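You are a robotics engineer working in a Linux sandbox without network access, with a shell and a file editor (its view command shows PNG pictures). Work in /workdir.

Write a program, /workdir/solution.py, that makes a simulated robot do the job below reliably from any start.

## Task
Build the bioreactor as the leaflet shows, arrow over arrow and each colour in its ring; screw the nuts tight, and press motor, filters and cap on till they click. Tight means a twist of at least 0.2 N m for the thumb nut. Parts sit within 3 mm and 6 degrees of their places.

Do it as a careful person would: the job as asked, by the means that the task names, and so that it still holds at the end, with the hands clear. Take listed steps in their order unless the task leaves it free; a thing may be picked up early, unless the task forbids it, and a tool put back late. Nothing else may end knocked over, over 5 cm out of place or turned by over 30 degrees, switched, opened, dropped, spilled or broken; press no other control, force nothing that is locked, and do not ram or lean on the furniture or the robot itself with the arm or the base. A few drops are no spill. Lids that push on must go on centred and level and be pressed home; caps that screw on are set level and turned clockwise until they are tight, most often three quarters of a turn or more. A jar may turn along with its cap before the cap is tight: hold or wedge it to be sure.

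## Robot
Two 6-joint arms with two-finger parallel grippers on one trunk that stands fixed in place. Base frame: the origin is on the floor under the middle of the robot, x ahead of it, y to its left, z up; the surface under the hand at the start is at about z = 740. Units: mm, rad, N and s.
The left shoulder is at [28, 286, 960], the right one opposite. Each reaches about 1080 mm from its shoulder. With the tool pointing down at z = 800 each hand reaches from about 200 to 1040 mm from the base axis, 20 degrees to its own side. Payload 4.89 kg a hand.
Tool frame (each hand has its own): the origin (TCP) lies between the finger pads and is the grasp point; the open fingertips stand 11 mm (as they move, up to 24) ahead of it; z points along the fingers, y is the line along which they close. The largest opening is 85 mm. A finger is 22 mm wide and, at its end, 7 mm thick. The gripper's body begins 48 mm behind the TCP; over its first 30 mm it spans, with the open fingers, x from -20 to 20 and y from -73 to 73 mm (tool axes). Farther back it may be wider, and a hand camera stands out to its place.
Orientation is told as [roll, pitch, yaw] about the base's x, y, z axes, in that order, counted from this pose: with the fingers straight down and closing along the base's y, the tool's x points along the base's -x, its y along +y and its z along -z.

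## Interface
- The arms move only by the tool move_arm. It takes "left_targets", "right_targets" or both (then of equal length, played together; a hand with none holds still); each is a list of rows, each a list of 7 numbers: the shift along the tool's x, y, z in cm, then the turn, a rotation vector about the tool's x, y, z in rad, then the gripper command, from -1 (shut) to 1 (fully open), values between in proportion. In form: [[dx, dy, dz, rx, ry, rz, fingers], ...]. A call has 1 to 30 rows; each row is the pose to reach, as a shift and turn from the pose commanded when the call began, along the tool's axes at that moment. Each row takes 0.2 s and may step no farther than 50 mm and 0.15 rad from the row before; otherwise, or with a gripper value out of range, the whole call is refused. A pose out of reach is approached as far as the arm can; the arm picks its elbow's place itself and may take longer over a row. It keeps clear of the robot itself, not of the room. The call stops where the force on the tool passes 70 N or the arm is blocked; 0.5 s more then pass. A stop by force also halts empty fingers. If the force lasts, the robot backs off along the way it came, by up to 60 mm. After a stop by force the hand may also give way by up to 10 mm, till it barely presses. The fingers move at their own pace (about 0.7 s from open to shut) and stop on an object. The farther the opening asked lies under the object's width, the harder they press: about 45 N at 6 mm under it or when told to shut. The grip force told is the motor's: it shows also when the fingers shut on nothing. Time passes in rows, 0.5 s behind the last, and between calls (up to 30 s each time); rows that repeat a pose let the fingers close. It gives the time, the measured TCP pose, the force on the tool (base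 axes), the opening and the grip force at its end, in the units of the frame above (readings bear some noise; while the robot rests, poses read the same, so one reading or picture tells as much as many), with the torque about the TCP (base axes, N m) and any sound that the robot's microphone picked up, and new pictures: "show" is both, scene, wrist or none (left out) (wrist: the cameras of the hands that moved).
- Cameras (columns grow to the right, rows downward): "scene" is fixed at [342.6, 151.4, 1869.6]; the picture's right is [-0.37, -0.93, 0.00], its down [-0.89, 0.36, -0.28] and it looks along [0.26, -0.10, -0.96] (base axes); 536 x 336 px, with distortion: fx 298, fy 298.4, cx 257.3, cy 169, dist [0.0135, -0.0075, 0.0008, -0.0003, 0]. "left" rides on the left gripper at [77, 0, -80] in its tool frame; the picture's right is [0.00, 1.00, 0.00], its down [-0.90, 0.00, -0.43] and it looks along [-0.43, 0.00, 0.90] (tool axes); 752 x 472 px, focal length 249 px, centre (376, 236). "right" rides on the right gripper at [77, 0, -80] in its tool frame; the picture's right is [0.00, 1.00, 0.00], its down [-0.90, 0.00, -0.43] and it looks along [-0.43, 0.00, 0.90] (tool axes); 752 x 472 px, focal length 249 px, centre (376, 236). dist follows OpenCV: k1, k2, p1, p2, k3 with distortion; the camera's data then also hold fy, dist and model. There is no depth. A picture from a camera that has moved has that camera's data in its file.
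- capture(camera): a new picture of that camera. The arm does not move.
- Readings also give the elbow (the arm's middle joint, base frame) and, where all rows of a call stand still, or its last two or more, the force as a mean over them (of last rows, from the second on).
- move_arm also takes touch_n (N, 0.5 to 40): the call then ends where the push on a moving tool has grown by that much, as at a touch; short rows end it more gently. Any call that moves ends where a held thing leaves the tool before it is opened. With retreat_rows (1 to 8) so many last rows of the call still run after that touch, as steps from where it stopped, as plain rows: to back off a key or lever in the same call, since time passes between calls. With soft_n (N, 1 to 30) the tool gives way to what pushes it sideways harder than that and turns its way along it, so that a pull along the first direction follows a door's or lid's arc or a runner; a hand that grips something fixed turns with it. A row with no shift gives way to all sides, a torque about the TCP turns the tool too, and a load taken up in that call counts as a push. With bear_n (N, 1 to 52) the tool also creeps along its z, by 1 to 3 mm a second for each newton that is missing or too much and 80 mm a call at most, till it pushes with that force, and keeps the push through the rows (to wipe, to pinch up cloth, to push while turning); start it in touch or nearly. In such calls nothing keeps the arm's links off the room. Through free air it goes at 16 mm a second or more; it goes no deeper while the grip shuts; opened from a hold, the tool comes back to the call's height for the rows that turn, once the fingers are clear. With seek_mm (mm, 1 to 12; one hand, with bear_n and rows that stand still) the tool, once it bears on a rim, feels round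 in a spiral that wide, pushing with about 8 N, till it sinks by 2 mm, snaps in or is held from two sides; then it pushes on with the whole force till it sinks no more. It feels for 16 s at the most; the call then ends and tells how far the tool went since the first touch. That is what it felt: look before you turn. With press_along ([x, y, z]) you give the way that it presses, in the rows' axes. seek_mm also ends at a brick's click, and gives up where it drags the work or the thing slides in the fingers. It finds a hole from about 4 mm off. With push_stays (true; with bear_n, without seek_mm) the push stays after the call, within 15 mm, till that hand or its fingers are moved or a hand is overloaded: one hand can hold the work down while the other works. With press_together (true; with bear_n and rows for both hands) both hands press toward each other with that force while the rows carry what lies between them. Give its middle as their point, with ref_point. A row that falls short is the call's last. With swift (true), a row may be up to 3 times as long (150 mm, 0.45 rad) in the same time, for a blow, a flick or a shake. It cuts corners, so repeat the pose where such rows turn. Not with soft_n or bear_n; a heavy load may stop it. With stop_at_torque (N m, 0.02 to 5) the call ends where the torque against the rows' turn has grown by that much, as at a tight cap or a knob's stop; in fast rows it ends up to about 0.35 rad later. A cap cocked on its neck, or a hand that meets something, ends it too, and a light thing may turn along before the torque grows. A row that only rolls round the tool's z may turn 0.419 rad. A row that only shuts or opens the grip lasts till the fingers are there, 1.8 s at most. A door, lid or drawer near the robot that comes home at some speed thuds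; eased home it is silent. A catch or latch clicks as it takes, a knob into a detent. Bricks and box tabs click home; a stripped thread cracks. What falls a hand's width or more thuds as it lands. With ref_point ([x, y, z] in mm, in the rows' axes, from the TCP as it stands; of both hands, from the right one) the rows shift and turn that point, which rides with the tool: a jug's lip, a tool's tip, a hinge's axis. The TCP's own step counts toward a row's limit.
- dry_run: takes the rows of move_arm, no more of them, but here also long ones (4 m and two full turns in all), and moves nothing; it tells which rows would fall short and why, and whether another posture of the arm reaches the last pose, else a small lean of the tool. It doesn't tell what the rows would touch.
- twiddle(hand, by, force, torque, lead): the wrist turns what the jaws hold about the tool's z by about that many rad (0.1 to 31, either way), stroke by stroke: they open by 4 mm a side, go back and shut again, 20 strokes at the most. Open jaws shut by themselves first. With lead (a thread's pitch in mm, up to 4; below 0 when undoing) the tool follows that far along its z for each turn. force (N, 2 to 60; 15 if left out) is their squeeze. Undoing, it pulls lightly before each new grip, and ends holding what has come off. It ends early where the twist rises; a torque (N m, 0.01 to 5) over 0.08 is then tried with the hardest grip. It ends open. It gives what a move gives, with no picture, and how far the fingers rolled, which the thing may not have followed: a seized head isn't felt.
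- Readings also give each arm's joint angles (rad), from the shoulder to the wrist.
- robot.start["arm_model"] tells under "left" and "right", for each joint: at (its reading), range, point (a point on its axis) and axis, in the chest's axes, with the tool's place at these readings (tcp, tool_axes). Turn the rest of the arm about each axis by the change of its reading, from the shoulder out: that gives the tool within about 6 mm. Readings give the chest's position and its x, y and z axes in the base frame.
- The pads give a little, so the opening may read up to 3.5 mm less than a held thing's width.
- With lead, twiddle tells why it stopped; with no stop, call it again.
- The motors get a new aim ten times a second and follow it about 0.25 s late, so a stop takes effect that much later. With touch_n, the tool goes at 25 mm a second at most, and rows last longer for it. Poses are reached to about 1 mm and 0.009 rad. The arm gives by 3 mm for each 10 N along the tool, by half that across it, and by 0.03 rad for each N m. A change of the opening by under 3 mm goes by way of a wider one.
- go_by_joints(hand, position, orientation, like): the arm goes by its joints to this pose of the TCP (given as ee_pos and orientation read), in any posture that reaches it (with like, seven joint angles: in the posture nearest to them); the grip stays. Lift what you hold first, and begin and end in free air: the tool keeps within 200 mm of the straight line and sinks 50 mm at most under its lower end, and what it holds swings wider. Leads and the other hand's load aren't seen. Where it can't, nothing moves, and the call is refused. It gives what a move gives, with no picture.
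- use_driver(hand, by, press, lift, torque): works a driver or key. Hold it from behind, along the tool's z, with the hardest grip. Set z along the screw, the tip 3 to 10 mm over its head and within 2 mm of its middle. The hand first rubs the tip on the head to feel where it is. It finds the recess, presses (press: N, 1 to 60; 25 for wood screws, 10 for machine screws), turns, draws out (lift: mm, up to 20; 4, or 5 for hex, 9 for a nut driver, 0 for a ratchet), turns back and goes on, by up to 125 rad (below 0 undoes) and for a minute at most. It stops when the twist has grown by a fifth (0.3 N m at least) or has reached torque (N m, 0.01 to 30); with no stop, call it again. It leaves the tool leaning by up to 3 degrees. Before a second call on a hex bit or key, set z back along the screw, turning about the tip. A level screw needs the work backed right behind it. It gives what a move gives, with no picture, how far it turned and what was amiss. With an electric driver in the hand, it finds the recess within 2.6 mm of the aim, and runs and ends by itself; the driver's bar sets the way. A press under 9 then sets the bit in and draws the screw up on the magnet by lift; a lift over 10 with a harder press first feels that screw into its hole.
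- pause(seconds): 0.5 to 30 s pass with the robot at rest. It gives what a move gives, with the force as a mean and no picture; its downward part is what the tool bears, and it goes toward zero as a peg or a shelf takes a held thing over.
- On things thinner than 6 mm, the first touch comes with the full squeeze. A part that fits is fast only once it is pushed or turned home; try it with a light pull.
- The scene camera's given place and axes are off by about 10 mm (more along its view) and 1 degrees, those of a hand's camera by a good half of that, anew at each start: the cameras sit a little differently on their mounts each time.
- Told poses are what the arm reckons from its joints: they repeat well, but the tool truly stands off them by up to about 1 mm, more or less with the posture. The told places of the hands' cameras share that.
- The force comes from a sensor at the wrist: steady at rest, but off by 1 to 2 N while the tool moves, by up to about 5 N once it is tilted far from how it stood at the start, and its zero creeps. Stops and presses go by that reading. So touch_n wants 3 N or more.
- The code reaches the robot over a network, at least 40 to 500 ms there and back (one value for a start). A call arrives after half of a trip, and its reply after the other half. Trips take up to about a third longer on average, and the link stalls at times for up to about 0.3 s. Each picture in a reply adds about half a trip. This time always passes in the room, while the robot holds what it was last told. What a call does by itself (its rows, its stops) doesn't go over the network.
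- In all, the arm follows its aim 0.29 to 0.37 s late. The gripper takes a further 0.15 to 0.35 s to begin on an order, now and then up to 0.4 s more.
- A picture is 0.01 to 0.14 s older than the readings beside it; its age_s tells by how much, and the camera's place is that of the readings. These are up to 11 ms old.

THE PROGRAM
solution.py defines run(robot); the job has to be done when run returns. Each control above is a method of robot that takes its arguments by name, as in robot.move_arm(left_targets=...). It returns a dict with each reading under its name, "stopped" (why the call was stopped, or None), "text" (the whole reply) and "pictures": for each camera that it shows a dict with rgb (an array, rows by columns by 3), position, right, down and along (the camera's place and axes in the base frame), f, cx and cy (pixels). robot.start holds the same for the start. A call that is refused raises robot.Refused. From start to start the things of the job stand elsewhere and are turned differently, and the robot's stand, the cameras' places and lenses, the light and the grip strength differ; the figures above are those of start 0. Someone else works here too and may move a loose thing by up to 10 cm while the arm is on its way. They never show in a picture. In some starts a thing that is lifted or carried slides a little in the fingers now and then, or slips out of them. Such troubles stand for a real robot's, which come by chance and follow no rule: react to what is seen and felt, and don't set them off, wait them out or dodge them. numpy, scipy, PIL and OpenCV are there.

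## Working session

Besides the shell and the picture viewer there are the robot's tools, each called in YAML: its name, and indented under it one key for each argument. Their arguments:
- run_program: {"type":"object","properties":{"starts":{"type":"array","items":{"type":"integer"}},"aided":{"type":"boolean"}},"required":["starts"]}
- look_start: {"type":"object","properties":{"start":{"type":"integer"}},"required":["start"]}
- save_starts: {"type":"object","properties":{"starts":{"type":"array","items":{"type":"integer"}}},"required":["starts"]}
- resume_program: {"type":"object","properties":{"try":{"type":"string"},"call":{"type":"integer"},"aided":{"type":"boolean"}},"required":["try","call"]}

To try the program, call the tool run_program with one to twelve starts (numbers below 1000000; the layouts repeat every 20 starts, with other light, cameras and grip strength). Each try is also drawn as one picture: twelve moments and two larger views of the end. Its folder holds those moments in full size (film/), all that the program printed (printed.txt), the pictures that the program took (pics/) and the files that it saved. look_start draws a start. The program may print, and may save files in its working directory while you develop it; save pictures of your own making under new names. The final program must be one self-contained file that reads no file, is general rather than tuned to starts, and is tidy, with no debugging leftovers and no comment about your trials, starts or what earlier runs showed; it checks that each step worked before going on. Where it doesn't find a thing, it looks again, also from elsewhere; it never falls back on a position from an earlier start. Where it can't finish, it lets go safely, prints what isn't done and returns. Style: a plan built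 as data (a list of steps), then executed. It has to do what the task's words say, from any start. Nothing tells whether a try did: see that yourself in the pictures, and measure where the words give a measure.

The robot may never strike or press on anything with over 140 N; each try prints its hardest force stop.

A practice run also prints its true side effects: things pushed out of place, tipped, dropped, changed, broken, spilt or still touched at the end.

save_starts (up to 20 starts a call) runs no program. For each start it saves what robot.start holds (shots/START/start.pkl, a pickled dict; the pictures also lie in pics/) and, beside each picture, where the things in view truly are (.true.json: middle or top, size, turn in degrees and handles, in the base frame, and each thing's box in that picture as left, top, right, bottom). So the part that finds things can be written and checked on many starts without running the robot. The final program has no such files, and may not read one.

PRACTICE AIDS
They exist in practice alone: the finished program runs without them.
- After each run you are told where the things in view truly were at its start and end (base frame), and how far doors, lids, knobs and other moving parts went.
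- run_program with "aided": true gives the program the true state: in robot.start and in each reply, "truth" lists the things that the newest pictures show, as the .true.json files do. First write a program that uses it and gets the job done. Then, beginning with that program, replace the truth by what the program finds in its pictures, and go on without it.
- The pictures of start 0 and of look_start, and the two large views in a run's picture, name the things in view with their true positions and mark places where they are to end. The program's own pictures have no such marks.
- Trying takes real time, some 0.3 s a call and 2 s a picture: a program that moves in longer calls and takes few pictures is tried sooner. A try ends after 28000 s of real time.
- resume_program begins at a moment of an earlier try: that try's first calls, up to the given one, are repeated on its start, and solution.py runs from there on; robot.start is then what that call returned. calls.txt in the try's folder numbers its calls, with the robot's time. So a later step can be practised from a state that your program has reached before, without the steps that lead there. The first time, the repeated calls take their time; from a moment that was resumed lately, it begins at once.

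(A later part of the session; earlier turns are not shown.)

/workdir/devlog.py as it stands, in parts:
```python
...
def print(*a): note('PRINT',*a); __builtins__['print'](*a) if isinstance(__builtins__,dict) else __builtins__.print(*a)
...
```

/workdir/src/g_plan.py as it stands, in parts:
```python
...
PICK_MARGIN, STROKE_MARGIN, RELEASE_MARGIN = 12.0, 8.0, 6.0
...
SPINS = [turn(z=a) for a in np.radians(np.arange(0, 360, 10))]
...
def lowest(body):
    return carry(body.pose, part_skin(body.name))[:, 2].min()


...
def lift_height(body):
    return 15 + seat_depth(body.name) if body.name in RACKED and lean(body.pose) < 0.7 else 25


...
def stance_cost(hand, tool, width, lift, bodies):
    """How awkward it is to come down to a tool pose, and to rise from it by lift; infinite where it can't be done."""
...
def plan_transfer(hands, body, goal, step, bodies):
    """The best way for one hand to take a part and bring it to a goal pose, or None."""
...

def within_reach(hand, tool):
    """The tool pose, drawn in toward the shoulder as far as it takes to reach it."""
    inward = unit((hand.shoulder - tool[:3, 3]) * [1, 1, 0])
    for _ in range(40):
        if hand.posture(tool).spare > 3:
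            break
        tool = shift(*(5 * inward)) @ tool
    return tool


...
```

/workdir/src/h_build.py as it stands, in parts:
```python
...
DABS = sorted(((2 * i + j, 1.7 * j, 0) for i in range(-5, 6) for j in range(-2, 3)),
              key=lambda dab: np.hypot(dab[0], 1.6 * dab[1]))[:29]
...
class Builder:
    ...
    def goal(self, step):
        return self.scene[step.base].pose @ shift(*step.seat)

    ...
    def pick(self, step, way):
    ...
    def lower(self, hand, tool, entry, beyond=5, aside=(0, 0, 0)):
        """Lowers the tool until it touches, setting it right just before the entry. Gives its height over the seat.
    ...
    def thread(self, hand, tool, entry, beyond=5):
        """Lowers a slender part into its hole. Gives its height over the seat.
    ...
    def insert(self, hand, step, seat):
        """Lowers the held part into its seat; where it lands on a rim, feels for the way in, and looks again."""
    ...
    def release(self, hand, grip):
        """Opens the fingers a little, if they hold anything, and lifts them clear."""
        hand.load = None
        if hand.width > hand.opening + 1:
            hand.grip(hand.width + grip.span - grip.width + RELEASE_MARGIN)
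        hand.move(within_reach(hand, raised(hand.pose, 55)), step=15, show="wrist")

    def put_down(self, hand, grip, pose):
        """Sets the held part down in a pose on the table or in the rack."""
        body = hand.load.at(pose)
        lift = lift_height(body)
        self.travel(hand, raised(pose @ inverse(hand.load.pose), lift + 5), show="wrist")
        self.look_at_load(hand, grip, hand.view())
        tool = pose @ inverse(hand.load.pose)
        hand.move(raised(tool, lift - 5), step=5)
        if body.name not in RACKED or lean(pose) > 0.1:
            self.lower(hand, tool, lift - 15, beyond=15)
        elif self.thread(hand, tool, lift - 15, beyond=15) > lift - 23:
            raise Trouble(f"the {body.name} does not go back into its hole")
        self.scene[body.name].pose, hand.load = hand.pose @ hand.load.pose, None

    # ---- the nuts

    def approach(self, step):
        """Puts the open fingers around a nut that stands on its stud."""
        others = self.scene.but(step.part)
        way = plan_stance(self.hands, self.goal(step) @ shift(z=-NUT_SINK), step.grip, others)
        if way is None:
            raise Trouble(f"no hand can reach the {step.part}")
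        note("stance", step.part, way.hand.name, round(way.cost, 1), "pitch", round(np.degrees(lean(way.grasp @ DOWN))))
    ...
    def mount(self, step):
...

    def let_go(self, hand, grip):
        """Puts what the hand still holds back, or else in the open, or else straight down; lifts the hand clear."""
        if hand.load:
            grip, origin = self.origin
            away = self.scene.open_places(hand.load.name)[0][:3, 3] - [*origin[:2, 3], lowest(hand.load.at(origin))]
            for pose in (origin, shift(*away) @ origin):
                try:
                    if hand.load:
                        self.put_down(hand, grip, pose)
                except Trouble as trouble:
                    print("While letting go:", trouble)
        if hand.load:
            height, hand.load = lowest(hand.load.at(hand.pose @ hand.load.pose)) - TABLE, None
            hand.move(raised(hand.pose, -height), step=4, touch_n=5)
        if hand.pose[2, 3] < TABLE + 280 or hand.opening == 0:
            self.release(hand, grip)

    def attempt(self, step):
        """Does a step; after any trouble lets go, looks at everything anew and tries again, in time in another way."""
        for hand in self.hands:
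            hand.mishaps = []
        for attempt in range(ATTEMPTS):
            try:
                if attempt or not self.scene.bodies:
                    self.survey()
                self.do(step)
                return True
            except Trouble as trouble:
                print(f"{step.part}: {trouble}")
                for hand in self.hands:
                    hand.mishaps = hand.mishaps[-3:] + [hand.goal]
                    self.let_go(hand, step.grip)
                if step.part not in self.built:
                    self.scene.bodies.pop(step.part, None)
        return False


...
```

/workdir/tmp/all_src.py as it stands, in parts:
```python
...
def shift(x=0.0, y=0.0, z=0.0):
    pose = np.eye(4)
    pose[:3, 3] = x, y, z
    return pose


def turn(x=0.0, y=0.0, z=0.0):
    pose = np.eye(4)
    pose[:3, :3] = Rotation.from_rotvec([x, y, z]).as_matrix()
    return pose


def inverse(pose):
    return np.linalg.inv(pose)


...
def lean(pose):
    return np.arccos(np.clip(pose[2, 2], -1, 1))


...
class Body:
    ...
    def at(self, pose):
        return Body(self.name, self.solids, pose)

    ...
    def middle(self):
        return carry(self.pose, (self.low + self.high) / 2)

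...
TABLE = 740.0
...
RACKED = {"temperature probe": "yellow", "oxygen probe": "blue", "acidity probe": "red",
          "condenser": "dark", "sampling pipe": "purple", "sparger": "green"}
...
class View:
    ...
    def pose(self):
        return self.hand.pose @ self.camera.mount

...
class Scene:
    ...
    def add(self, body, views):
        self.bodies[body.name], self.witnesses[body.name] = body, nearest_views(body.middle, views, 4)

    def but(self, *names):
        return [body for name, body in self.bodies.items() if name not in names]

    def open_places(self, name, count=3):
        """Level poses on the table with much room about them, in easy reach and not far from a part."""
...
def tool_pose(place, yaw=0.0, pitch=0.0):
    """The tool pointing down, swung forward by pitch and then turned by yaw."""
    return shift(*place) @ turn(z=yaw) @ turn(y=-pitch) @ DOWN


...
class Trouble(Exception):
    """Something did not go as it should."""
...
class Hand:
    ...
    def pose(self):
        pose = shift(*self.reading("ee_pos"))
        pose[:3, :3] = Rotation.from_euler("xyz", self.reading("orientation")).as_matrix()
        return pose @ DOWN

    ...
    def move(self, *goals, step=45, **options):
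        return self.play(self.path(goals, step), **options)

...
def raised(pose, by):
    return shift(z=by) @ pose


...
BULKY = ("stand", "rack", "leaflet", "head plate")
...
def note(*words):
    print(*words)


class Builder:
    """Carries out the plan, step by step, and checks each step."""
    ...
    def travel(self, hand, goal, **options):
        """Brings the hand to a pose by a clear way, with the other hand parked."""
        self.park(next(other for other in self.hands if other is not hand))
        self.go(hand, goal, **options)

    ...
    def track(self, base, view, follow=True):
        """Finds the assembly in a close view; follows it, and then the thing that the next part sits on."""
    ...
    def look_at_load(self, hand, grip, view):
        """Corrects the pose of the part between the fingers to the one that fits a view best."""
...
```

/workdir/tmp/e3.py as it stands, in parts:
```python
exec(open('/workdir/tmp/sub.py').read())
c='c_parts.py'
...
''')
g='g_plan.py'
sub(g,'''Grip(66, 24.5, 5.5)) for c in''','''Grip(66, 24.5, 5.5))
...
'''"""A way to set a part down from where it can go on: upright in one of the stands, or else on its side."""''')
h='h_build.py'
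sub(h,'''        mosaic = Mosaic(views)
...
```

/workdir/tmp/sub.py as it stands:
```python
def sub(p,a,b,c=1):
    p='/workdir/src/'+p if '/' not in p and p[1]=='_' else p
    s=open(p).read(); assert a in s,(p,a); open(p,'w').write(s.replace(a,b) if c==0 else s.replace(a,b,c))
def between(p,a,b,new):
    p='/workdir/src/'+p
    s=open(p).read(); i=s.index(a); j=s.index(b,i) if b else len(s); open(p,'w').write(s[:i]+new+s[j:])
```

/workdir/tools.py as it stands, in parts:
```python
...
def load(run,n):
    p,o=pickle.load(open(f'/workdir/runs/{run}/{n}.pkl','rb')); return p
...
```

View /workdir/runs/022_start50/film.png

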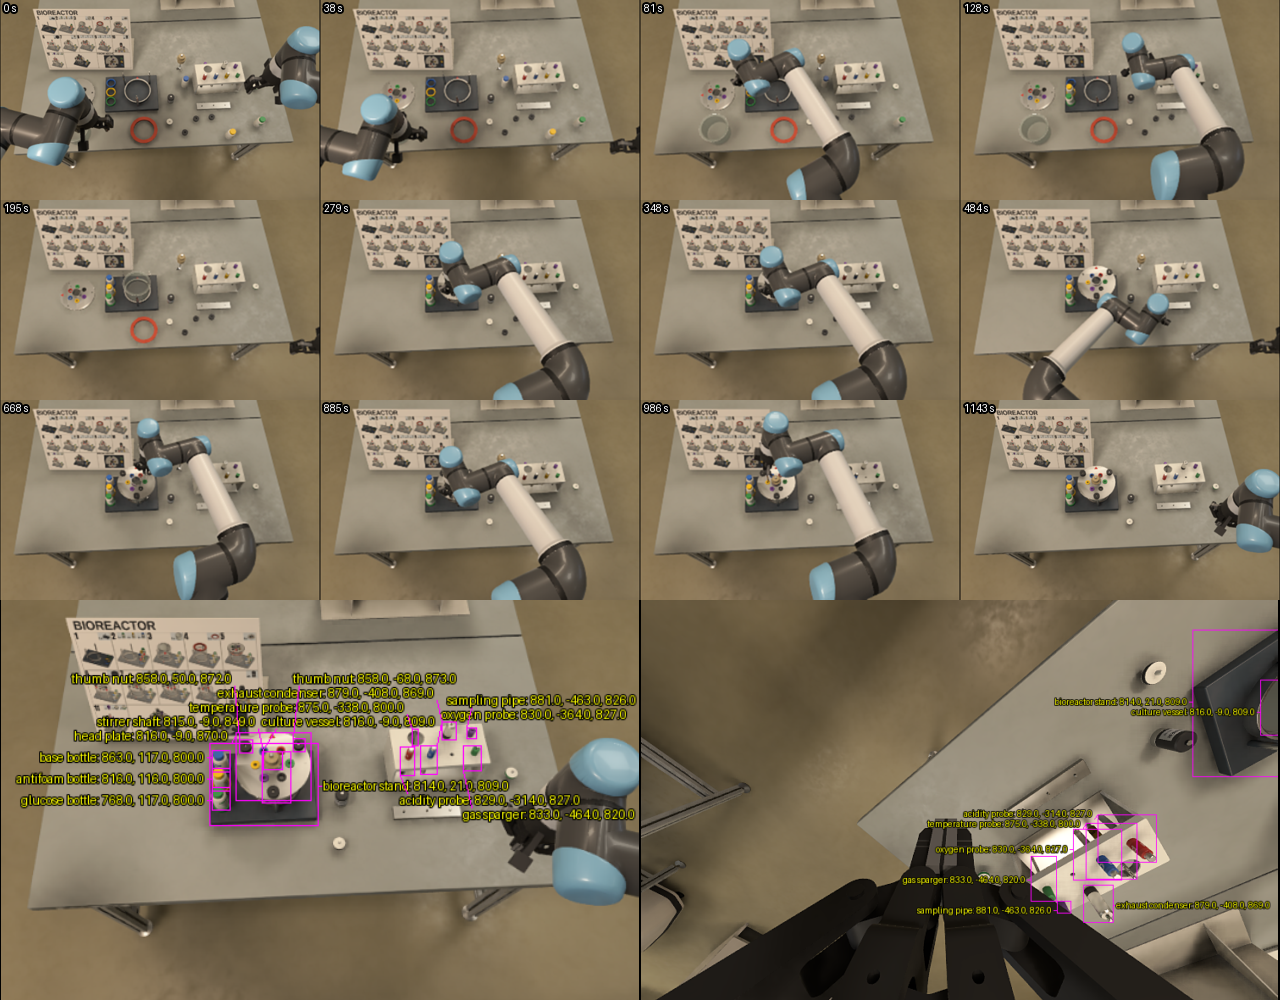

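```bash
cd /workdir && cat runs/020_start50/pics/380_right.json; echo; wc -l runs/020_start50/calls.txt; ls runs/020_start50/pics | tail -2; sed -n 318,358p runs/020_start50/calls.txt | awk '{printf "%s:%.1f ", $1, $2-p; p=$2}'; echo; ls runs/020_start50/film; grep -n -A22 "STATE.*temperature probe" runs/018_start30/calls.log | cut -c1-220
```

```text
{"position": [814.8, -65.3, 1058.9], "right": [-1.0, 0.0038, -0.0047], "down": [0.0002, 0.7963, 0.605], "along": [0.006, 0.605, -0.7963], "f": 248.9, "cx": 376.0, "cy": 236.0, "age_s": 0.043}
669 runs/020_start50/calls.txt
734_left.json
734_left.png
318:907.7 319:1.1 320:6.7 321:1.6 322:1.4 323:1.9 324:4.2 325:3.2 326:0.9 327:1.5 328:2.7 329:5.0 330:1.4 331:1.7 332:1.1 333:1.8 334:17.3 335:1.3 336:1.5 337:1.4 338:1.1 339:1.9 340:17.3 341:1.3 342:1.5 343:1.6 344:1.1 345:2.2 346:17.3 347:1.3 348:5.1 349:1.7 350:1.1 351:1.1 352:1.9 353:17.3 354:1.7 355:1.9 356:1.0 357:3.4 358:3.8 
00_0s.png
01_66s.png
02_128s.png
03_216s.png
04_348s.png
05_540s.png
06_754s.png
07_986s.png
08_1219s.png
09_1510s.png
10_1862s.png
11_2262s.png
629:   >> STATE 357 temperature probe cpu 120 wall 2549
630-   >> step temperature probe right 10.2 pitch 12
631-#358 r show=wrist n=13 [13.65,-38.51,0.12,-0.08,-0.01,-0.34,-0.34] -> t=1234.2 p=[830.0,-416.0,942.0] o=[-0.002,-0.213,0.722] F=[0.4,-1.0,0.4] T=[0.11,0.07,0.05] w=27.6 g=0.0
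632-   >>   refit temperature probe 0.81 63 [ 0.47 -0.22 -0.  ] 2.2689
633-#359 r show=wrist touch_n=5 n=12 [1.16,0.07,5.29,0,0,0,-0.34] -> t=1237.8 p=[829.3,-415.2,887.6] o=[-0.002,-0.213,0.732] F=[-0.2,-0.9,0.2] T=[0.09,-0.02,0.07] w=27.6 g=0.1
634-   >>   refit temperature probe 0.81 82 [ 0.59  0.17 -0.  ] 2.2689
635-#360 r  n=1 [0,0,0,0,0,0,-1.0] -> t=1239.6 p=[829.4,-415.1,887.8] o=[-0.002,-0.204,0.732] F=[0.1,-0.4,0.2] T=[0.05,0.01,0.03] w=16.0 g=34.7
636-#361 r  n=10 [-1.9,-0.02,-9.21,0,0,0,-1.0] -> t=1242.6 p=[829.4,-415.4,981.6] o=[0.007,-0.206,0.729] F=[-0.6,-0.5,-0.1] T=[0.04,-0.11,0.02] w=16.0 g=35.0
637-#362 r show=wrist n=20 [-28.3,33.89,3.8,-0.17,0,-0.83,-1.0] -> t=1248.1 p=[814.4,26.1,1004.0] o=[-0.005,-0.216,1.583] F=[-0.1,-0.4,-0.4] T=[0.04,-0.01,0.02] w=16.0 g=35.0
638-   >>   in hand | 0.76 [-0. -0.  0.] [-0. -0.  0.] | 0.72 [-0.3 -0.  -0.3] [ 0. -0. -0.] | 0.50 [-2.2 -0.1  0.5] [  1. -20.  -0.]
639-   >>   refit head plate 0.76 464 [-0.16 -0.18 -0.  ] -0.0048
640-#363 r show=wrist n=2 [0.12,-0.1,0.84,0,0,0.01,-1.0] -> t=1250.2 p=[815.6,27.1,995.0] o=[0.002,-0.209,1.581] F=[0.4,-0.6,-0.6] T=[0.09,0.07,0.05] w=16.0 g=34.8
641-   >>   in hand | 0.76 [-0.  0.  0.] [-0. -0.  0.] | 0.72 [-0.4 -0.5 -0.2] [ 4. -0. -1.] | 0.48 [-4.1 -0.5  1.3] [  4. -39.  -1.]
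642-   >>   refit head plate 0.77 458 [ 0.18 -0.04 -0.  ] -0.001
643-#364 r touch_n=5 n=2 [0.09,-0.01,0.23,0,0,0,-1.0] -> t=1252.5 p=[815.4,27.2,992.9] o=[0.0,-0.209,1.574] F=[0.8,-0.4,-0.7] T=[0.05,0.11,0.06] w=16.0 g=34.8
644-#365 r touch_n=5 n=2 [0.11,-0.03,0.25,0,0,0,-1.0] -> t=1253.9 p=[816.1,26.0,990.8] o=[-0.005,-0.215,1.574] F=[0.5,-0.4,-0.1] T=[0.03,0.07,0.04] w=16.0 g=34.2
645-#366 r touch_n=5 n=30 [1.73,0.08,8.24,-0.01,0,0,-1.0] -> t=1260.9 p=[815.9,27.3,908.7] o=[0.0,-0.209,1.575] F=[-0.9,-0.3,3.5] T=[-0.06,0.03,0.02] w=16.0 g=34.1
646-#367 r touch_n=5 n=2 [0.05,0,0.23,0,0,0,-1.0] -> t=1262.6 p=[815.9,27.3,908.7] o=[0.0,-0.209,1.575] F=[0.5,0.0,0.7] T=[-0.02,0.07,0.04] w=16.0 g=34.9 STOP=stopped in row 2 (right hand): the force on the tool changed 
647-   >>   lowered [ 0.22  0.63 -0.88] [-0.004  0.    -0.001]
648-#368 r  n=1 [0,0,0,0,0,0,-0.48] -> t=1264.7 p=[815.9,27.3,908.7] o=[0.0,-0.209,1.575] F=[0.5,-0.2,-0.5] T=[0.02,0.06,0.05] w=22.4 g=0.1
649-#369 r show=wrist n=6 [-1.14,0,-5.38,0,0,0,-0.48] -> t=1266.9 p=[815.6,26.7,963.5] o=[0.0,-0.209,1.575] F=[0.4,-0.2,-0.4] T=[0.01,0.06,0.03] w=22.4 g=0.0
650-   >>   refit head plate 0.74 493 [ 0.01  0.09 -0.  ] 0.0009
651-   >>   refit temperature probe 0.82 63 [ 0.17 -0.6   0.  ] -0.0
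```

```bash
cd /workdir && cat > tmp/x_dab.py <<'E'
_ERR={'temperature probe':(0.04,0.0),'oxygen probe':(-0.05,0.0),'acidity probe':(0.0,0.025),'sampling pipe':(0.03,-0.02),'sparger':(-0.035,0.0),'condenser':(0.05,0.02)}
_look=Builder.look_at_load
_SEEN=set()
def _look2(self,hand,grip,view):
    key=hand.load.name
    if getattr(hand,'true_load',None) is not None and hand.true_id is hand.load: hand.load=hand.true_load
    _look(self,hand,grip,view)
    if key in _ERR and lean(hand.pose@hand.load.pose)<0.2:
        hand.true_load=hand.load
        hand.load=hand.load.at(turn(_ERR[key][1],_ERR[key][0],0)@hand.load.pose); hand.true_id=hand.load
Builder.look_at_load=_look2
def _aim(self,hand,step,seat):
    view=hand.view(); self.look_at_load(hand,step.grip,view); self.track(step.base,view,follow=step.part not in BULKY)
    if step.part in _ERR:
        t=self.scene[step.base].pose@seat@inverse(hand.true_load.pose)
        tip=lambda l: (t@l.pose)[:3,3]
        note('INJECT',tip(hand.load)-tip(hand.true_load))
        return shift(*((tip(hand.true_load)-tip(hand.load))*[1,1,0]))@t
    return self.scene[step.base].pose@seat@inverse(hand.load.pose)
Builder.aim=_aim
_ins=Builder.insert
def _ins2(self,hand,step,seat):
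    if step.part in ('sparger','sampling pipe') and step.part not in _SEEN:
        _SEEN.add(step.part)
        tool = self.scene[step.base].pose @ seat @ inverse(hand.load.pose)
        self.travel(hand, raised(tool, step.entry + 16))
        if step.part=='sampling pipe': self.origin=(self.origin[0],shift(0,0,0)@self.scene['rack'].pose@shift(0,0,0)@inverse(self.scene['rack'].pose)@shift(14,14)@self.origin[1])
        raise Trouble('forced for practice')
    return _ins(self,hand,step,seat)
Builder.insert=_ins2
E
python3 mk.py skip=bottle,nut,stirrer until=motor extra=tmp/x_dab.py wall=2300
```

```text
(no output)
```

run_program:
  starts: [50,3,7]

```text
start 50: the program ran to its end; ended at 1560 s after 509 calls; force stops 0; side effects: br dip on the floor; picture: runs/023_start50/film.png
truly, at the start (base frame, mm): bioreactor stand middle [814.0, 21.0, 809.0], turned 90.0 degrees; base bottle middle [855.0, -240.0, 776.0], turned 87.0 degrees; antifoam bottle middle [589.0, -416.0, 776.0], turned -14.0 degrees; glucose bottle middle [638.0, -554.0, 776.0], turned -42.0 degrees; culture vessel middle [632.0, 262.0, 785.0], turned -111.0 degrees; vessel gasket middle [632.0, -33.0, 746.0], turned 172.0 degrees; head plate middle [827.0, 283.0, 753.0], turned -177.0 degrees; acidity probe middle [829.0, -314.0, 827.0], turned -88.0 degrees; oxygen probe middle [830.0, -364.0, 827.0], turned -88.0 degrees; temperature probe middle [832.0, -414.0, 827.0], turned -88.0 degrees; gas sparger middle [833.0, -464.0, 820.0], turned -88.0 degrees; sampling pipe middle [881.0, -463.0, 826.0], turned -88.0 degrees; exhaust condenser middle [879.0, -408.0, 869.0], turned -88.0 degrees; stirrer shaft middle [946.0, -222.0, 804.0], turned -19.0 degrees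; thumb nut middle [610.0, -218.0, 748.0], turned -71.0 degrees; thumb nut middle [673.0, -275.0, 748.0], turned -32.0 degrees
truly, at the end (base frame, mm): bioreactor stand middle [814.0, 21.0, 809.0], turned 90.0 degrees; base bottle middle [855.0, -240.0, 776.0], turned 87.0 degrees; antifoam bottle middle [589.0, -416.0, 776.0], turned -14.0 degrees; glucose bottle middle [638.0, -554.0, 776.0], turned -42.0 degrees; culture vessel middle [816.0, -8.0, 809.0], turned -111.0 degrees; head plate middle [816.0, -8.0, 870.0], turned 90.0 degrees; acidity probe middle [849.0, -27.0, 848.0], turned -130.0 degrees; oxygen probe middle [849.0, 10.0, 848.0], turned -3.0 degrees; temperature probe middle [816.0, 30.0, 848.0], turned -43.0 degrees; gas sparger middle [833.0, -464.0, 820.0], turned -88.0 degrees; sampling pipe middle [317.0, 63.0, 6.0], turned -96.0 degrees; exhaust condenser middle [879.0, -408.0, 869.0], turned -88.0 degrees; stirrer shaft middle [946.0, -222.0, 804.0], turned -19.0 degrees; thumb nut middle [610.0, -218.0, 748.0], turned -71.0 degrees; thumb nut middle [673.0, -275.0, 748.0], turned -32.0 degrees; thumb nut middle [679.0, -348.0, 748.0], turned -100.0 degrees
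gasket: the gasket slipped
sampling pipe: forced for practice
While letting go: the sampling pipe does not go back into its hole
sampling pipe: the sampling pipe is nowhere to be seen
sampling pipe: the sampling pipe is nowhere to be seen
sampling pipe: the sampling pipe is nowhere to be seen
sampling pipe: the sampling pipe is nowhere to be seen
sampling pipe: the sampling pipe is nowhere to be seen
sampling pipe: the sampling pipe is nowhere to be seen

start 3: the program ran to its end; ended at 759 s after 328 calls; force stops 0; side effects: none; picture: runs/023_start3/film.png
truly, at the start (base frame, mm): bioreactor stand middle [834.0, -17.0, 809.0], turned -84.0 degrees; base bottle middle [626.0, -390.0, 776.0], turned -178.0 degrees; antifoam bottle middle [728.0, -459.0, 776.0], turned -177.0 degrees; glucose bottle middle [798.0, -507.0, 776.0], turned 144.0 degrees; culture vessel middle [661.0, 302.0, 785.0], turned 1.0 degrees; vessel gasket middle [643.0, 119.0, 746.0], turned 3.0 degrees; head plate middle [833.0, 288.0, 753.0], turned -87.0 degrees; acidity probe middle [818.0, -274.0, 827.0], turned -87.0 degrees; oxygen probe middle [821.0, -324.0, 827.0], turned -87.0 degrees; temperature probe middle [823.0, -374.0, 827.0], turned -87.0 degrees; gas sparger middle [826.0, -424.0, 820.0], turned -87.0 degrees; sampling pipe middle [874.0, -421.0, 826.0], turned -87.0 degrees; exhaust condenser middle [871.0, -366.0, 869.0], turned -87.0 degrees; stirrer shaft middle [1038.0, -376.0, 804.0], turned 111.0 degrees; thumb nut middle [640.0, -117.0, 748.0], turned 176.0 degrees; thumb nut middle [683.0, -45.0, 748.0], turned -168.0 degrees
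truly, at the end (base frame, mm): bioreactor stand middle [834.0, -17.0, 809.0], turned -84.0 degrees; base bottle middle [626.0, -390.0, 776.0], turned -178.0 degrees; antifoam bottle middle [728.0, -459.0, 776.0], turned -177.0 degrees; glucose bottle middle [798.0, -507.0, 776.0], turned 144.0 degrees; culture vessel middle [829.0, 13.0, 809.0], turned -12.0 degrees; head plate middle [829.0, 13.0, 870.0], turned -83.0 degrees; acidity probe middle [794.0, 29.0, 848.0], turned -112.0 degrees; oxygen probe middle [798.0, -9.0, 848.0], turned -16.0 degrees; temperature probe middle [833.0, -25.0, 848.0], turned -37.0 degrees; gas sparger middle [824.0, 51.0, 841.0], turned -14.0 degrees; sampling pipe middle [864.0, -2.0, 847.0], turned -166.0 degrees; exhaust condenser middle [859.0, 36.0, 890.0], turned -73.0 degrees; stirrer shaft middle [1038.0, -376.0, 804.0], turned 111.0 degrees; thumb nut middle [640.0, -117.0, 748.0], turned 176.0 degrees; thumb nut middle [683.0, -45.0, 748.0], turned -168.0 degrees; thumb nut middle [820.0, -191.0, 748.0], turned -61.0 degrees
sampling pipe: forced for practice
While letting go: the sampling pipe does not go back into its hole
sparger: forced for practice

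start 7: the program ran to its end; ended at 901 s after 363 calls; force stops 0; side effects: none; picture: runs/023_start7/film.png
truly, at the start (base frame, mm): bioreactor stand middle [723.0, 19.0, 809.0], turned -87.0 degrees; base bottle middle [579.0, -341.0, 776.0], turned 170.0 degrees; antifoam bottle middle [596.0, -481.0, 776.0], turned 164.0 degrees; glucose bottle middle [517.0, -297.0, 776.0], turned -1.0 degrees; culture vessel middle [544.0, 462.0, 785.0], turned -92.0 degrees; vessel gasket middle [540.0, 278.0, 746.0], turned -163.0 degrees; head plate middle [754.0, 304.0, 753.0], turned 73.0 degrees; acidity probe middle [833.0, -221.0, 827.0], turned -76.0 degrees; oxygen probe middle [845.0, -269.0, 827.0], turned -76.0 degrees; temperature probe middle [858.0, -317.0, 827.0], turned -76.0 degrees; gas sparger middle [870.0, -366.0, 820.0], turned -76.0 degrees; sampling pipe middle [917.0, -354.0, 826.0], turned -76.0 degrees; exhaust condenser middle [903.0, -301.0, 869.0], turned -76.0 degrees; stirrer shaft middle [873.0, -79.0, 804.0], turned -39.0 degrees; thumb nut middle [533.0, -186.0, 748.0], turned -156.0 degrees; thumb nut middle [523.0, 103.0, 748.0], turned -16.0 degrees
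truly, at the end (base frame, mm): bioreactor stand middle [723.0, 19.0, 809.0], turned -87.0 degrees; base bottle middle [579.0, -341.0, 776.0], turned 170.0 degrees; antifoam bottle middle [596.0, -481.0, 776.0], turned 164.0 degrees; glucose bottle middle [517.0, -297.0, 776.0], turned -1.0 degrees; culture vessel middle [720.0, 49.0, 809.0], turned -130.0 degrees; head plate middle [720.0, 48.0, 870.0], turned -87.0 degrees; acidity probe middle [686.0, 66.0, 848.0], turned -117.0 degrees; oxygen probe middle [688.0, 28.0, 848.0], turned -19.0 degrees; temperature probe middle [722.0, 11.0, 848.0], turned -40.0 degrees; gas sparger middle [718.0, 86.0, 841.0], turned -7.0 degrees; sampling pipe middle [754.0, 31.0, 847.0], turned 119.0 degrees; exhaust condenser middle [752.0, 69.0, 890.0], turned -124.0 degrees; stirrer shaft middle [873.0, -79.0, 804.0], turned -39.0 degrees; thumb nut middle [533.0, -186.0, 748.0], turned -156.0 degrees; thumb nut middle [523.0, 103.0, 748.0], turned -16.0 degrees; thumb nut middle [583.0, -244.0, 748.0], turned 64.0 degrees
head plate: the head plate is not where it was
sampling pipe: forced for practice
While letting go: the sampling pipe does not go back into its hole
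sparger: forced for practice
```

```bash
cd /workdir && for s in 3 7 50; do echo == $s; awk '/STATE.*(probe|pipe|sparger|condenser)/{printf "\n%s %s: ", $4,$5} /INJECT/{printf "%s ", $0} /lowered/{gsub(/[\[\]]/,"");printf "(%s %s %s) ", $3,$4,$5} /sought/{printf "SOUGHT "} /PRINT/{printf "P "}' runs/023_start$s/calls.log | sed 's/ \+/ /g; s/>> INJECT/I/g' | cut -c1-420; done; grep -A8 "While letting" runs/023_start50/calls.log | cut -c1-220
```

```text
== 3
(-0.06 0.03 -1.03) (0.25 -0.35 1.05) (-0.09 -0.42 -0.71) 
temperature probe: I [ 0.481 -4.724 -0.063] I [ 0.482 -4.724 -0.064] (-0.33 -0.84 79.45) (0.67 -1.44 -0.05) 
oxygen probe: I [5.251 2.606 0.123] I [5.255 2.596 0.124] (0.11 0.24 79.74) (-1.79 -0.66 79.54) (0.71 0.54 3.94) SOUGHT 
acidity probe: I [-1.169 -2.707 0.037] I [-1.175 -2.704 0.038] (-1.2 -1.22 75.67) (-1. -0.42 -0.83) 
sampling pipe: P (-0.36 -0.35 72.48) (-2.26 -1.35 72.58) (1.44 1.15 72.88) (-1.26 0.75 72.78) (-0.26 -2.45 72.58) (0.24 2.25 72.68) (1.84 -0.55 72.78) (-3.46 -2.55 72.88) (2.44 2.75 72.58) (-3.16 -0.75 72.48) (-1.06 -3.15 72.78) (0.44 3.55 72.68) (3.34 0.95 72.68) (-2.46 2.85 72.68) (2.24 -2.45 72.58) (-4.66 -2.55 72.78) (-3.06 -4.65 72.68) (2.24 4.05 72.68) (4.64 2.35 72.78) (-4.36 1.15 72.88) (0.54 -4.05 72.68) (-0
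sampling pipe: I [-1.472 3.207 -0.469] I [-1.475 3.205 -0.47 ] (-0.24 0.72 1.46) 
sparger cpu: P (0.33 0.2 84.04) (-1.17 0.3 84.24) (2.13 0.7 84.04) (-0.37 2.3 84.14) (-0.27 -1.3 83.94) (0.83 2.2 83.94) (0.23 -2.3 84.04) (-3.57 0.3 84.04) (0.23 0.1 0.14) 
sparger cpu: I [1.007 3.905 0.23 ] I [1.017 3.903 0.23 ] (-0.01 -0.06 83.47) (-0.41 -2.16 83.57) (-0.61 0.84 1.77) 
condenser cpu: I [-3.49 -1.858 -0.044] I [-3.488 -1.861 -0.043] (0.03 0.69 12.19) (0.03 -0.01 -0.71) 
== 7
(0.63 -0.16 0.15) (0.02 -0.21 0.83) P (-0.41 -0.46 -0.32) 
temperature probe: I [ 0.24 -4.708 0.079] I [ 0.238 -4.706 0.077] (-0.28 0.8 79.08) (0.12 -1.5 79.28) (-0.78 2.1 78.98) (-2.38 -0.5 79.38) (1.42 -0.8 79.18) (-1.38 1.2 78.98) (0.92 1.3 79.18) (0.62 -1.5 -0.12) 
oxygen probe: I [5.441 2.291 0.116] I [5.443 2.283 0.118] (-0.44 -0.33 79.63) (-1.94 -0.13 79.53) (1.96 0.77 79.53) (-2.14 1.37 79.43) (0.06 -1.73 79.33) (0.16 1.67 79.43) (1.56 -0.93 79.03) (-4.44 -1.83 79.53) (1.96 0.67 0.03) 
acidity probe: I [-1.764 -2.363 0.031] I [-1.767 -2.361 0.031] (0.03 -0.32 75.54) (-0.97 0.28 75.74) (0.03 -1.02 0.64) 
sampling pipe: P (-0.42 0.3 72.2) (-1.42 1.2 72.1) (1.38 -0.9 72.3) (-0.32 2.7 72.1) (-1.82 -1.1 72.2) (1.28 1.4 72.2) (-0.12 -2.4 72.3) (-3.32 1.6 72.2) (3.08 -2. 72.4) (-1.52 3.4 72.1) (-3.52 0.4 72.4) (3.28 0.5 72.4) (0.88 -2.7 72.1) (2.08 2.9 72.3) (-1.82 -2.7 72.1) (-2.82 4. 72.2) (-5.32 1.6 72.4) (5.58 -1.5 72.1) (3.58 -4.3 72.2) (-0.02 3.8 72.) (-4.42 -1.6 72.3) (3.18 1.1 72.3) (-0.22 -3.7 72.1) (-4.82 3.6 72.
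sampling pipe: I [-1.28 3.284 -0.464] I [-1.257 3.299 -0.482] (0.31 0.9 2.51) SOUGHT 
sparger cpu: P (-0.26 -0.25 84.11) (-2.16 -0.95 84.11) (0.14 0.65 0.41) 
sparger cpu: I [0.489 3.952 0.071] I [0.493 3.951 0.071] (-0.37 -0.03 83.22) (-0.57 -1.83 83.12) (-0.17 1.07 0.42) 
condenser cpu: I [-3.168 2.258 0.103] I [-3.163 2.263 0.101] (-0.29 1.08 12.76) (-1.49 1.18 11.56) (0.01 -0.92 13.06) (-0.19 0.68 11.76) (-0.89 -0.32 -0.84) 
== 50
(0.24 -0.03 0.07) P (-0.06 -0.42 1.38) (-0.32 -0.15 0.59) 
temperature probe: I [ 0.056 -4.886 -0.063] I [ 0.056 -4.886 -0.062] (-0.1 -0.71 -0.61) 
oxygen probe: I [5.621 2.067 0.308] I [5.619 2.069 0.308] (-0.45 -0.91 79.61) (-1.35 -0.71 79.61) (2.05 1.19 79.61) (-2.35 1.49 79.61) (-0.25 -1.81 79.61) (-0.15 1.29 79.41) (0.95 -1.11 79.61) (-3.95 -1.71 79.61) (1.15 0.49 18.61) SOUGHT 
acidity probe: I [-1.875 -2.243 0.045] I [-1.878 -2.24 0.046] (-0.51 -0.56 0.49) 
sampling pipe: P (-0.23 0.02 72.25) (-1.53 0.62 71.95) (1.47 -1.68 72.05) (-0.43 2.82 71.95) (-2.03 -0.78 72.15) (1.57 0.92 72.05) (-1.33 -1.88 72.15) (-2.33 2.92 72.35) (2.87 -3.68 72.05) (-1.23 4.22 72.05) (-2.43 1.32 71.95) (3.47 -0.98 71.95) (1.57 -3.78 72.15) (1.97 2.22 71.95) (-2.63 -2.68 72.05) (-2.23 5.52 71.95) (-4.23 2.22 72.35) (4.77 -2.48 72.05) (2.07 -4.68 71.95) (1.47 3.82 72.15) (-3.33 0.02 71.95) (3.9
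sampling pipe: P 
sampling pipe: P 
sampling pipe: P 
sampling pipe: P 
sampling pipe: P 
sampling pipe: P 
   >> PRINT While letting go: the sampling pipe does not go back into its hole
#227 r show=wrist n=25 [53.6,6.83,0.34,0,0,0,-1.0] -> t=516.6 p=[589.8,-9.3,933.5] o=[-0.012,-0.021,-0.85] F=[-0.5,0.3,0.6] T=[-0.04,-0.07,0.02] w=15.6 g=21.9
   >>   in hand | 0.81 [ 0.  -0.1  0. ] [0. 0. 0.] | 0.76 [ 0.  -0.1  0.7] [1. 0. 0.] | 0.52 [-1.6 -0.2  0.4] [  2. -21.   1.]
#228 r  n=3 [0,-0.18,0.99,0,0,-0.01,-1.0] -> t=518.2 p=[589.0,-10.4,923.4] o=[-0.012,-0.021,-0.841] F=[-0.6,0.3,0.5] T=[-0.06,-0.08,0.03] w=15.6 g=21.7
#229 r touch_n=5 n=2 [0.02,-0.05,0.52,0,0,0,-1.0] -> t=519.3 p=[589.0,-11.0,918.0] o=[-0.024,-0.021,-0.841] F=[-0.5,0.4,0.6] T=[-0.08,-0.07,0.03] w=15.6 g=21.6
#230 r touch_n=5 n=2 [0.05,-0.01,0.22,-0.01,0,0,-1.0] -> t=520.4 p=[588.2,-11.2,916.7] o=[-0.012,-0.021,-0.841] F=[-0.7,0.5,0.4] T=[-0.1,-0.09,0.02] w=15.6 g=21.6
#231 r touch_n=5 n=30 [0.18,0.15,7.89,0,0,0,-1.0] -> t=526.8 p=[588.3,-10.3,842.2] o=[-0.017,-0.028,-0.841] F=[-0.5,0.6,1.9] T=[-0.09,-0.08,0.01] w=15.6 g=21.9 STOP=stopped in row 29 (right hand): the force on the tool c
   >>   lowered [-0.23  0.44 -0.46] [-0.006 -0.004  0.002]
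#232 r  n=1 [0,0,0,0,0,0,-0.49] -> t=528.3 p=[588.3,-10.3,842.2] o=[-0.017,-0.026,-0.841] F=[-0.7,0.6,1.0] T=[-0.09,-0.1,0.02] w=21.6 g=0.1 ['heard: thud, thud']
```

```bash
cd /workdir && cat > tmp/e1.py <<'E'
exec(open('/workdir/tmp/sub.py').read())
between('h_build.py','''    def let_go(self''','''    def attempt(self''','''    def let_go(self, hand, grip):
        """Puts what the hand still holds back where it was taken, or else straight down, and lifts the hand clear."""
        try:
            if hand.load:
                self.put_down(hand, *self.origin)
        except Trouble as trouble:
            print("While letting go:", trouble)
            if hand.load:
                height, hand.load = lowest(hand.load.at(hand.pose @ hand.load.pose)) - TABLE, None
                hand.move(raised(hand.pose, -height), step=4, touch_n=5)
        if hand.pose[2, 3] < TABLE + 280 or hand.opening == 0:
            self.release(hand, grip)

''')
between('h_build.py','''    def put_down(self''','''    # ---- the nuts''','''    def put_down(self, hand, grip, pose):
        """Sets the held part down in a pose on the table or in the rack; lays it in the open if it misses its hole."""
        scene, name, lift = self.scene, hand.load.name, lift_height(hand.load.at(pose))
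        self.travel(hand, raised(pose @ inverse(hand.load.pose), lift + 5), show="wrist")
        self.look_at_load(hand, grip, hand.view())
        tool = pose @ inverse(hand.load.pose)
        hand.move(raised(tool, lift - 5), step=5)
        if name not in RACKED or lean(pose) > 0.1:
            self.lower(hand, tool, lift - 15, beyond=15)
        elif self.thread(hand, tool, lift - 15, beyond=15) > lift - 23:
            hand.move(raised(hand.pose, 15))
            self.put_down(hand, grip, plan_laying(hand, scene.open_places(name), scene.but(name)))
        scene[name].pose = hand.pose @ hand.load.pose

''')
sub('g_plan.py','''def within_reach(''','''def plan_laying(hand, places, bodies):
    """A pose in one of the places in which a hand can lay what it holds on the table, as flat as may be."""
    ways = []
    for place, spin, pitch in product(places, SPINS[::3], (-1, -0.5, 0, 0.5, 1)):
        body = hand.load.at(spin @ tool_pose((0, 0, 0), pitch=pitch) @ hand.load.pose)
        pose = shift(*(place[:3, 3] - [*body.middle[:2], lowest(body)])) @ body.pose
        cost = stance_cost(hand, pose @ inverse(hand.load.pose), hand.width + RELEASE_MARGIN, 25, bodies)
        ways.append((cost + 60 * abs(pose[2, 2]), pose))
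    cost, pose = min(ways, key=first)
    if not np.isfinite(cost) or lean(pose) < 0.7:
        raise Trouble(f"there is no room to lay the {hand.load.name} down")
    return pose


def within_reach(''')
E
python3 tmp/e1.py
cat > tmp/x_lay.py <<'E'
_SEEN=set()
_ins=Builder.insert
def _ins2(self,hand,step,seat):
    if step.part not in _SEEN:
        _SEEN.add(step.part)
        self.origin=(self.origin[0],shift(14,14)@self.origin[1])
        globals()['DABS']=DABS[:2]
        self.let_go(hand,step.grip)
        note('LAID',self.scene[step.part].pose[:3,2:].T)
        return self.scene.bodies.pop(step.part)
Builder.insert=_ins2
def _mount(self,step):
    scene=self.scene
    way = plan_transfer(self.hands, scene[step.part], self.goal(step), step, scene.but(step.part))
    self.pick(step,way); self.insert(way.hand,step,None)
    self.built=self.built
Builder.mount=_mount
def _do(self,step):
    if step.part in ('oxygen probe','sampling pipe'):
        body=self.scene[step.part]; self.mount(step)
        self.scene.bodies[step.part]=body.at(body.pose)
Builder.do=_do
E
python3 mk.py until=motor extra=tmp/x_lay.py wall=700 attempts=1
```

```text
(no output)
```

run_program:
  starts: [50,3,7,11]

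```text
start 50: the program ran to its end; ended at 159 s after 58 calls; force stops 0; side effects: none; picture: runs/024_start50/film.png
truly, at the start (base frame, mm): bioreactor stand middle [814.0, 21.0, 809.0], turned 90.0 degrees; base bottle middle [855.0, -240.0, 776.0], turned 87.0 degrees; antifoam bottle middle [589.0, -416.0, 776.0], turned -14.0 degrees; glucose bottle middle [638.0, -554.0, 776.0], turned -42.0 degrees; culture vessel middle [632.0, 262.0, 785.0], turned -111.0 degrees; vessel gasket middle [632.0, -33.0, 746.0], turned 172.0 degrees; head plate middle [827.0, 283.0, 753.0], turned -177.0 degrees; acidity probe middle [829.0, -314.0, 827.0], turned -88.0 degrees; oxygen probe middle [830.0, -364.0, 827.0], turned -88.0 degrees; temperature probe middle [832.0, -414.0, 827.0], turned -88.0 degrees; gas sparger middle [833.0, -464.0, 820.0], turned -88.0 degrees; sampling pipe middle [881.0, -463.0, 826.0], turned -88.0 degrees; exhaust condenser middle [879.0, -408.0, 869.0], turned -88.0 degrees; stirrer shaft middle [946.0, -222.0, 804.0], turned -19.0 degrees; thumb nut middle [610.0, -218.0, 748.0], turned -71.0 degrees; thumb nut middle [673.0, -275.0, 748.0], turned -32.0 degrees
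truly, at the end (base frame, mm): bioreactor stand middle [814.0, 21.0, 809.0], turned 90.0 degrees; base bottle middle [855.0, -240.0, 776.0], turned 87.0 degrees; antifoam bottle middle [589.0, -416.0, 776.0], turned -14.0 degrees; glucose bottle middle [638.0, -554.0, 776.0], turned -42.0 degrees; culture vessel middle [632.0, 262.0, 785.0], turned -111.0 degrees; vessel gasket middle [632.0, -33.0, 746.0], turned 172.0 degrees; head plate middle [827.0, 283.0, 753.0], turned -177.0 degrees; acidity probe middle [829.0, -314.0, 827.0], turned -88.0 degrees; oxygen probe middle [587.0, -312.0, 747.0], turned -91.0 degrees; temperature probe middle [832.0, -414.0, 827.0], turned -88.0 degrees; gas sparger middle [833.0, -464.0, 820.0], turned -88.0 degrees; sampling pipe middle [589.0, -492.0, 746.0], turned 149.0 degrees; exhaust condenser middle [879.0, -408.0, 869.0], turned -88.0 degrees; stirrer shaft middle [946.0, -222.0, 804.0], turned -19.0 degrees; thumb nut middle [610.0, -218.0, 748.0], turned -71.0 degrees; thumb nut middle [673.0, -275.0, 748.0], turned -32.0 degrees

start 3: the program ran to its end; ended at 109 s after 34 calls; force stops 0; side effects: none; picture: runs/024_start3/film.png
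truly, at the start (base frame, mm): bioreactor stand middle [834.0, -17.0, 809.0], turned -84.0 degrees; base bottle middle [626.0, -390.0, 776.0], turned -178.0 degrees; antifoam bottle middle [728.0, -459.0, 776.0], turned -177.0 degrees; glucose bottle middle [798.0, -507.0, 776.0], turned 144.0 degrees; culture vessel middle [661.0, 302.0, 785.0], turned 1.0 degrees; vessel gasket middle [643.0, 119.0, 746.0], turned 3.0 degrees; head plate middle [833.0, 288.0, 753.0], turned -87.0 degrees; acidity probe middle [818.0, -274.0, 827.0], turned -87.0 degrees; oxygen probe middle [821.0, -324.0, 827.0], turned -87.0 degrees; temperature probe middle [823.0, -374.0, 827.0], turned -87.0 degrees; gas sparger middle [826.0, -424.0, 820.0], turned -87.0 degrees; sampling pipe middle [874.0, -421.0, 826.0], turned -87.0 degrees; exhaust condenser middle [871.0, -366.0, 869.0], turned -87.0 degrees; stirrer shaft middle [1038.0, -376.0, 804.0], turned 111.0 degrees; thumb nut middle [640.0, -117.0, 748.0], turned 176.0 degrees; thumb nut middle [683.0, -45.0, 748.0], turned -168.0 degrees
truly, at the end (base frame, mm): bioreactor stand middle [834.0, -17.0, 809.0], turned -84.0 degrees; base bottle middle [626.0, -390.0, 776.0], turned -178.0 degrees; antifoam bottle middle [728.0, -459.0, 776.0], turned -177.0 degrees; glucose bottle middle [798.0, -507.0, 776.0], turned 144.0 degrees; culture vessel middle [661.0, 302.0, 785.0], turned 1.0 degrees; vessel gasket middle [643.0, 119.0, 746.0], turned 3.0 degrees; head plate middle [833.0, 288.0, 753.0], turned -87.0 degrees; acidity probe middle [818.0, -274.0, 827.0], turned -87.0 degrees; oxygen probe middle [582.0, -517.0, 748.0], turned -147.0 degrees; temperature probe middle [823.0, -374.0, 827.0], turned -87.0 degrees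; gas sparger middle [826.0, -424.0, 820.0], turned -87.0 degrees; sampling pipe middle [874.0, -421.0, 826.0], turned -87.0 degrees; exhaust condenser middle [871.0, -366.0, 869.0], turned -87.0 degrees; stirrer shaft middle [1038.0, -376.0, 804.0], turned 111.0 degrees; thumb nut middle [640.0, -117.0, 748.0], turned 176.0 degrees; thumb nut middle [683.0, -45.0, 748.0], turned -168.0 degrees
^^
  File "solution.py", line 1821, in attempt
    self.do(step)
    ~~~~~~~^^^^^^
  File "solution.py", line 1924, in _do2
    return _do(self,step)
  File "solution.py", line 1873, in _do
    body=self.scene[step.part]; self.mount(step)
                                ~~~~~~~~~~^^^^^^
  File "solution.py", line 1868, in _mount
    self.pick(step,way); self.insert(way.hand,step,None)
    ~~~~~~~~~^^^^^^^^^^
  File "solution.py", line 1516, in pick
    hand, grip, scene = way.hand, step.grip, self.scene
                        ^^^^^^^^
AttributeError: 'NoneType' object has no attribute 'hand'

start 7: the program ran to its end; ended at 171 s after 57 calls; force stops 0; side effects: none; picture: runs/024_start7/film.png
truly, at the start (base frame, mm): bioreactor stand middle [723.0, 19.0, 809.0], turned -87.0 degrees; base bottle middle [579.0, -341.0, 776.0], turned 170.0 degrees; antifoam bottle middle [596.0, -481.0, 776.0], turned 164.0 degrees; glucose bottle middle [517.0, -297.0, 776.0], turned -1.0 degrees; culture vessel middle [544.0, 462.0, 785.0], turned -92.0 degrees; vessel gasket middle [540.0, 278.0, 746.0], turned -163.0 degrees; head plate middle [754.0, 304.0, 753.0], turned 73.0 degrees; acidity probe middle [833.0, -221.0, 827.0], turned -76.0 degrees; oxygen probe middle [845.0, -269.0, 827.0], turned -76.0 degrees; temperature probe middle [858.0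, -317.0, 827.0], turned -76.0 degrees; gas sparger middle [870.0, -366.0, 820.0], turned -76.0 degrees; sampling pipe middle [917.0, -354.0, 826.0], turned -76.0 degrees; exhaust condenser middle [903.0, -301.0, 869.0], turned -76.0 degrees; stirrer shaft middle [873.0, -79.0, 804.0], turned -39.0 degrees; thumb nut middle [533.0, -186.0, 748.0], turned -156.0 degrees; thumb nut middle [523.0, 103.0, 748.0], turned -16.0 degrees
truly, at the end (base frame, mm): bioreactor stand middle [723.0, 19.0, 809.0], turned -87.0 degrees; base bottle middle [579.0, -341.0, 776.0], turned 170.0 degrees; antifoam bottle middle [596.0, -481.0, 776.0], turned 164.0 degrees; glucose bottle middle [517.0, -297.0, 776.0], turned -1.0 degrees; vessel gasket middle [540.0, 278.0, 746.0], turned -163.0 degrees; head plate middle [754.0, 304.0, 753.0], turned 73.0 degrees; acidity probe middle [833.0, -221.0, 827.0], turned -76.0 degrees; oxygen probe middle [831.0, -297.0, 856.0], turned -27.0 degrees; temperature probe middle [858.0, -317.0, 827.0], turned -76.0 degrees; gas sparger middle [870.0, -366.0, 820.0], turned -76.0 degrees; sampling pipe middle [757.0, -478.0, 746.0], turned -152.0 degrees; exhaust condenser middle [903.0, -301.0, 869.0], turned -76.0 degrees; stirrer shaft middle [873.0, -79.0, 804.0], turned -39.0 degrees; thumb nut middle [533.0, -186.0, 748.0], turned -156.0 degrees; thumb nut middle [523.0, 103.0, 748.0], turned -16.0 degrees; thumb nut middle [583.0, -244.0, 748.0], turned 64.0 degrees
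While letting go: the left arm fell short

start 11: the program ran to its end; ended at 140 s after 40 calls; force stops 0; side effects: none; picture: runs/024_start11/film.png
truly, at the start (base frame, mm): bioreactor stand middle [675.0, 16.0, 809.0], turned -91.0 degrees; base bottle middle [508.0, -196.0, 776.0], turned 42.0 degrees; antifoam bottle middle [447.0, 53.0, 776.0], turned 136.0 degrees; glucose bottle middle [494.0, -407.0, 776.0], turned -40.0 degrees; culture vessel middle [469.0, 493.0, 785.0], turned -92.0 degrees; vessel gasket middle [660.0, 253.0, 746.0], turned 67.0 degrees; head plate middle [640.0, 456.0, 753.0], turned 4.0 degrees; acidity probe middle [665.0, -232.0, 827.0], turned -85.0 degrees; oxygen probe middle [669.0, -282.0, 827.0], turned -85.0 degrees; temperature probe middle [673.0, -331.0, 827.0], turned -85.0 degrees; gas sparger middle [677.0, -381.0, 820.0], turned -85.0 degrees; sampling pipe middle [725.0, -377.0, 826.0], turned -85.0 degrees; exhaust condenser middle [720.0, -322.0, 869.0], turned -85.0 degrees; stirrer shaft middle [670.0, -180.0, 813.0], turned 114.0 degrees; thumb nut middle [454.0, 242.0, 748.0], turned -58.0 degrees; thumb nut middle [494.0, -44.0, 748.0], turned 7.0 degrees
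truly, at the end (base frame, mm): bioreactor stand middle [675.0, 16.0, 809.0], turned -91.0 degrees; base bottle middle [508.0, -196.0, 776.0], turned 42.0 degrees; antifoam bottle middle [447.0, 53.0, 776.0], turned 136.0 degrees; glucose bottle middle [494.0, -407.0, 776.0], turned -40.0 degrees; culture vessel middle [469.0, 493.0, 785.0], turned -92.0 degrees; vessel gasket middle [660.0, 253.0, 746.0], turned 67.0 degrees; head plate middle [640.0, 456.0, 753.0], turned 4.0 degrees; acidity probe middle [665.0, -232.0, 827.0], turned -85.0 degrees; oxygen probe middle [506.0, 343.0, 748.0], turned -87.0 degrees; temperature probe middle [673.0, -331.0, 827.0], turned -85.0 degrees; gas sparger middle [677.0, -381.0, 820.0], turned -85.0 degrees; sampling pipe middle [725.0, -377.0, 826.0], turned -85.0 degrees; exhaust condenser middle [720.0, -322.0, 869.0], turned -85.0 degrees; stirrer shaft middle [670.0, -180.0, 813.0], turned 114.0 degrees; thumb nut middle [454.0, 242.0, 748.0], turned -58.0 degrees; thumb nut middle [494.0, -44.0, 748.0], turned 7.0 degrees
^^
  File "solution.py", line 1821, in attempt
    self.do(step)
    ~~~~~~~^^^^^^
  File "solution.py", line 1924, in _do2
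    return _do(self,step)
  File "solution.py", line 1873, in _do
    body=self.scene[step.part]; self.mount(step)
                                ~~~~~~~~~~^^^^^^
  File "solution.py", line 1868, in _mount
    self.pick(step,way); self.insert(way.hand,step,None)
    ~~~~~~~~~^^^^^^^^^^
  File "solution.py", line 1516, in pick
    hand, grip, scene = way.hand, step.grip, self.scene
                        ^^^^^^^^
AttributeError: 'NoneType' object has no attribute 'hand'
```

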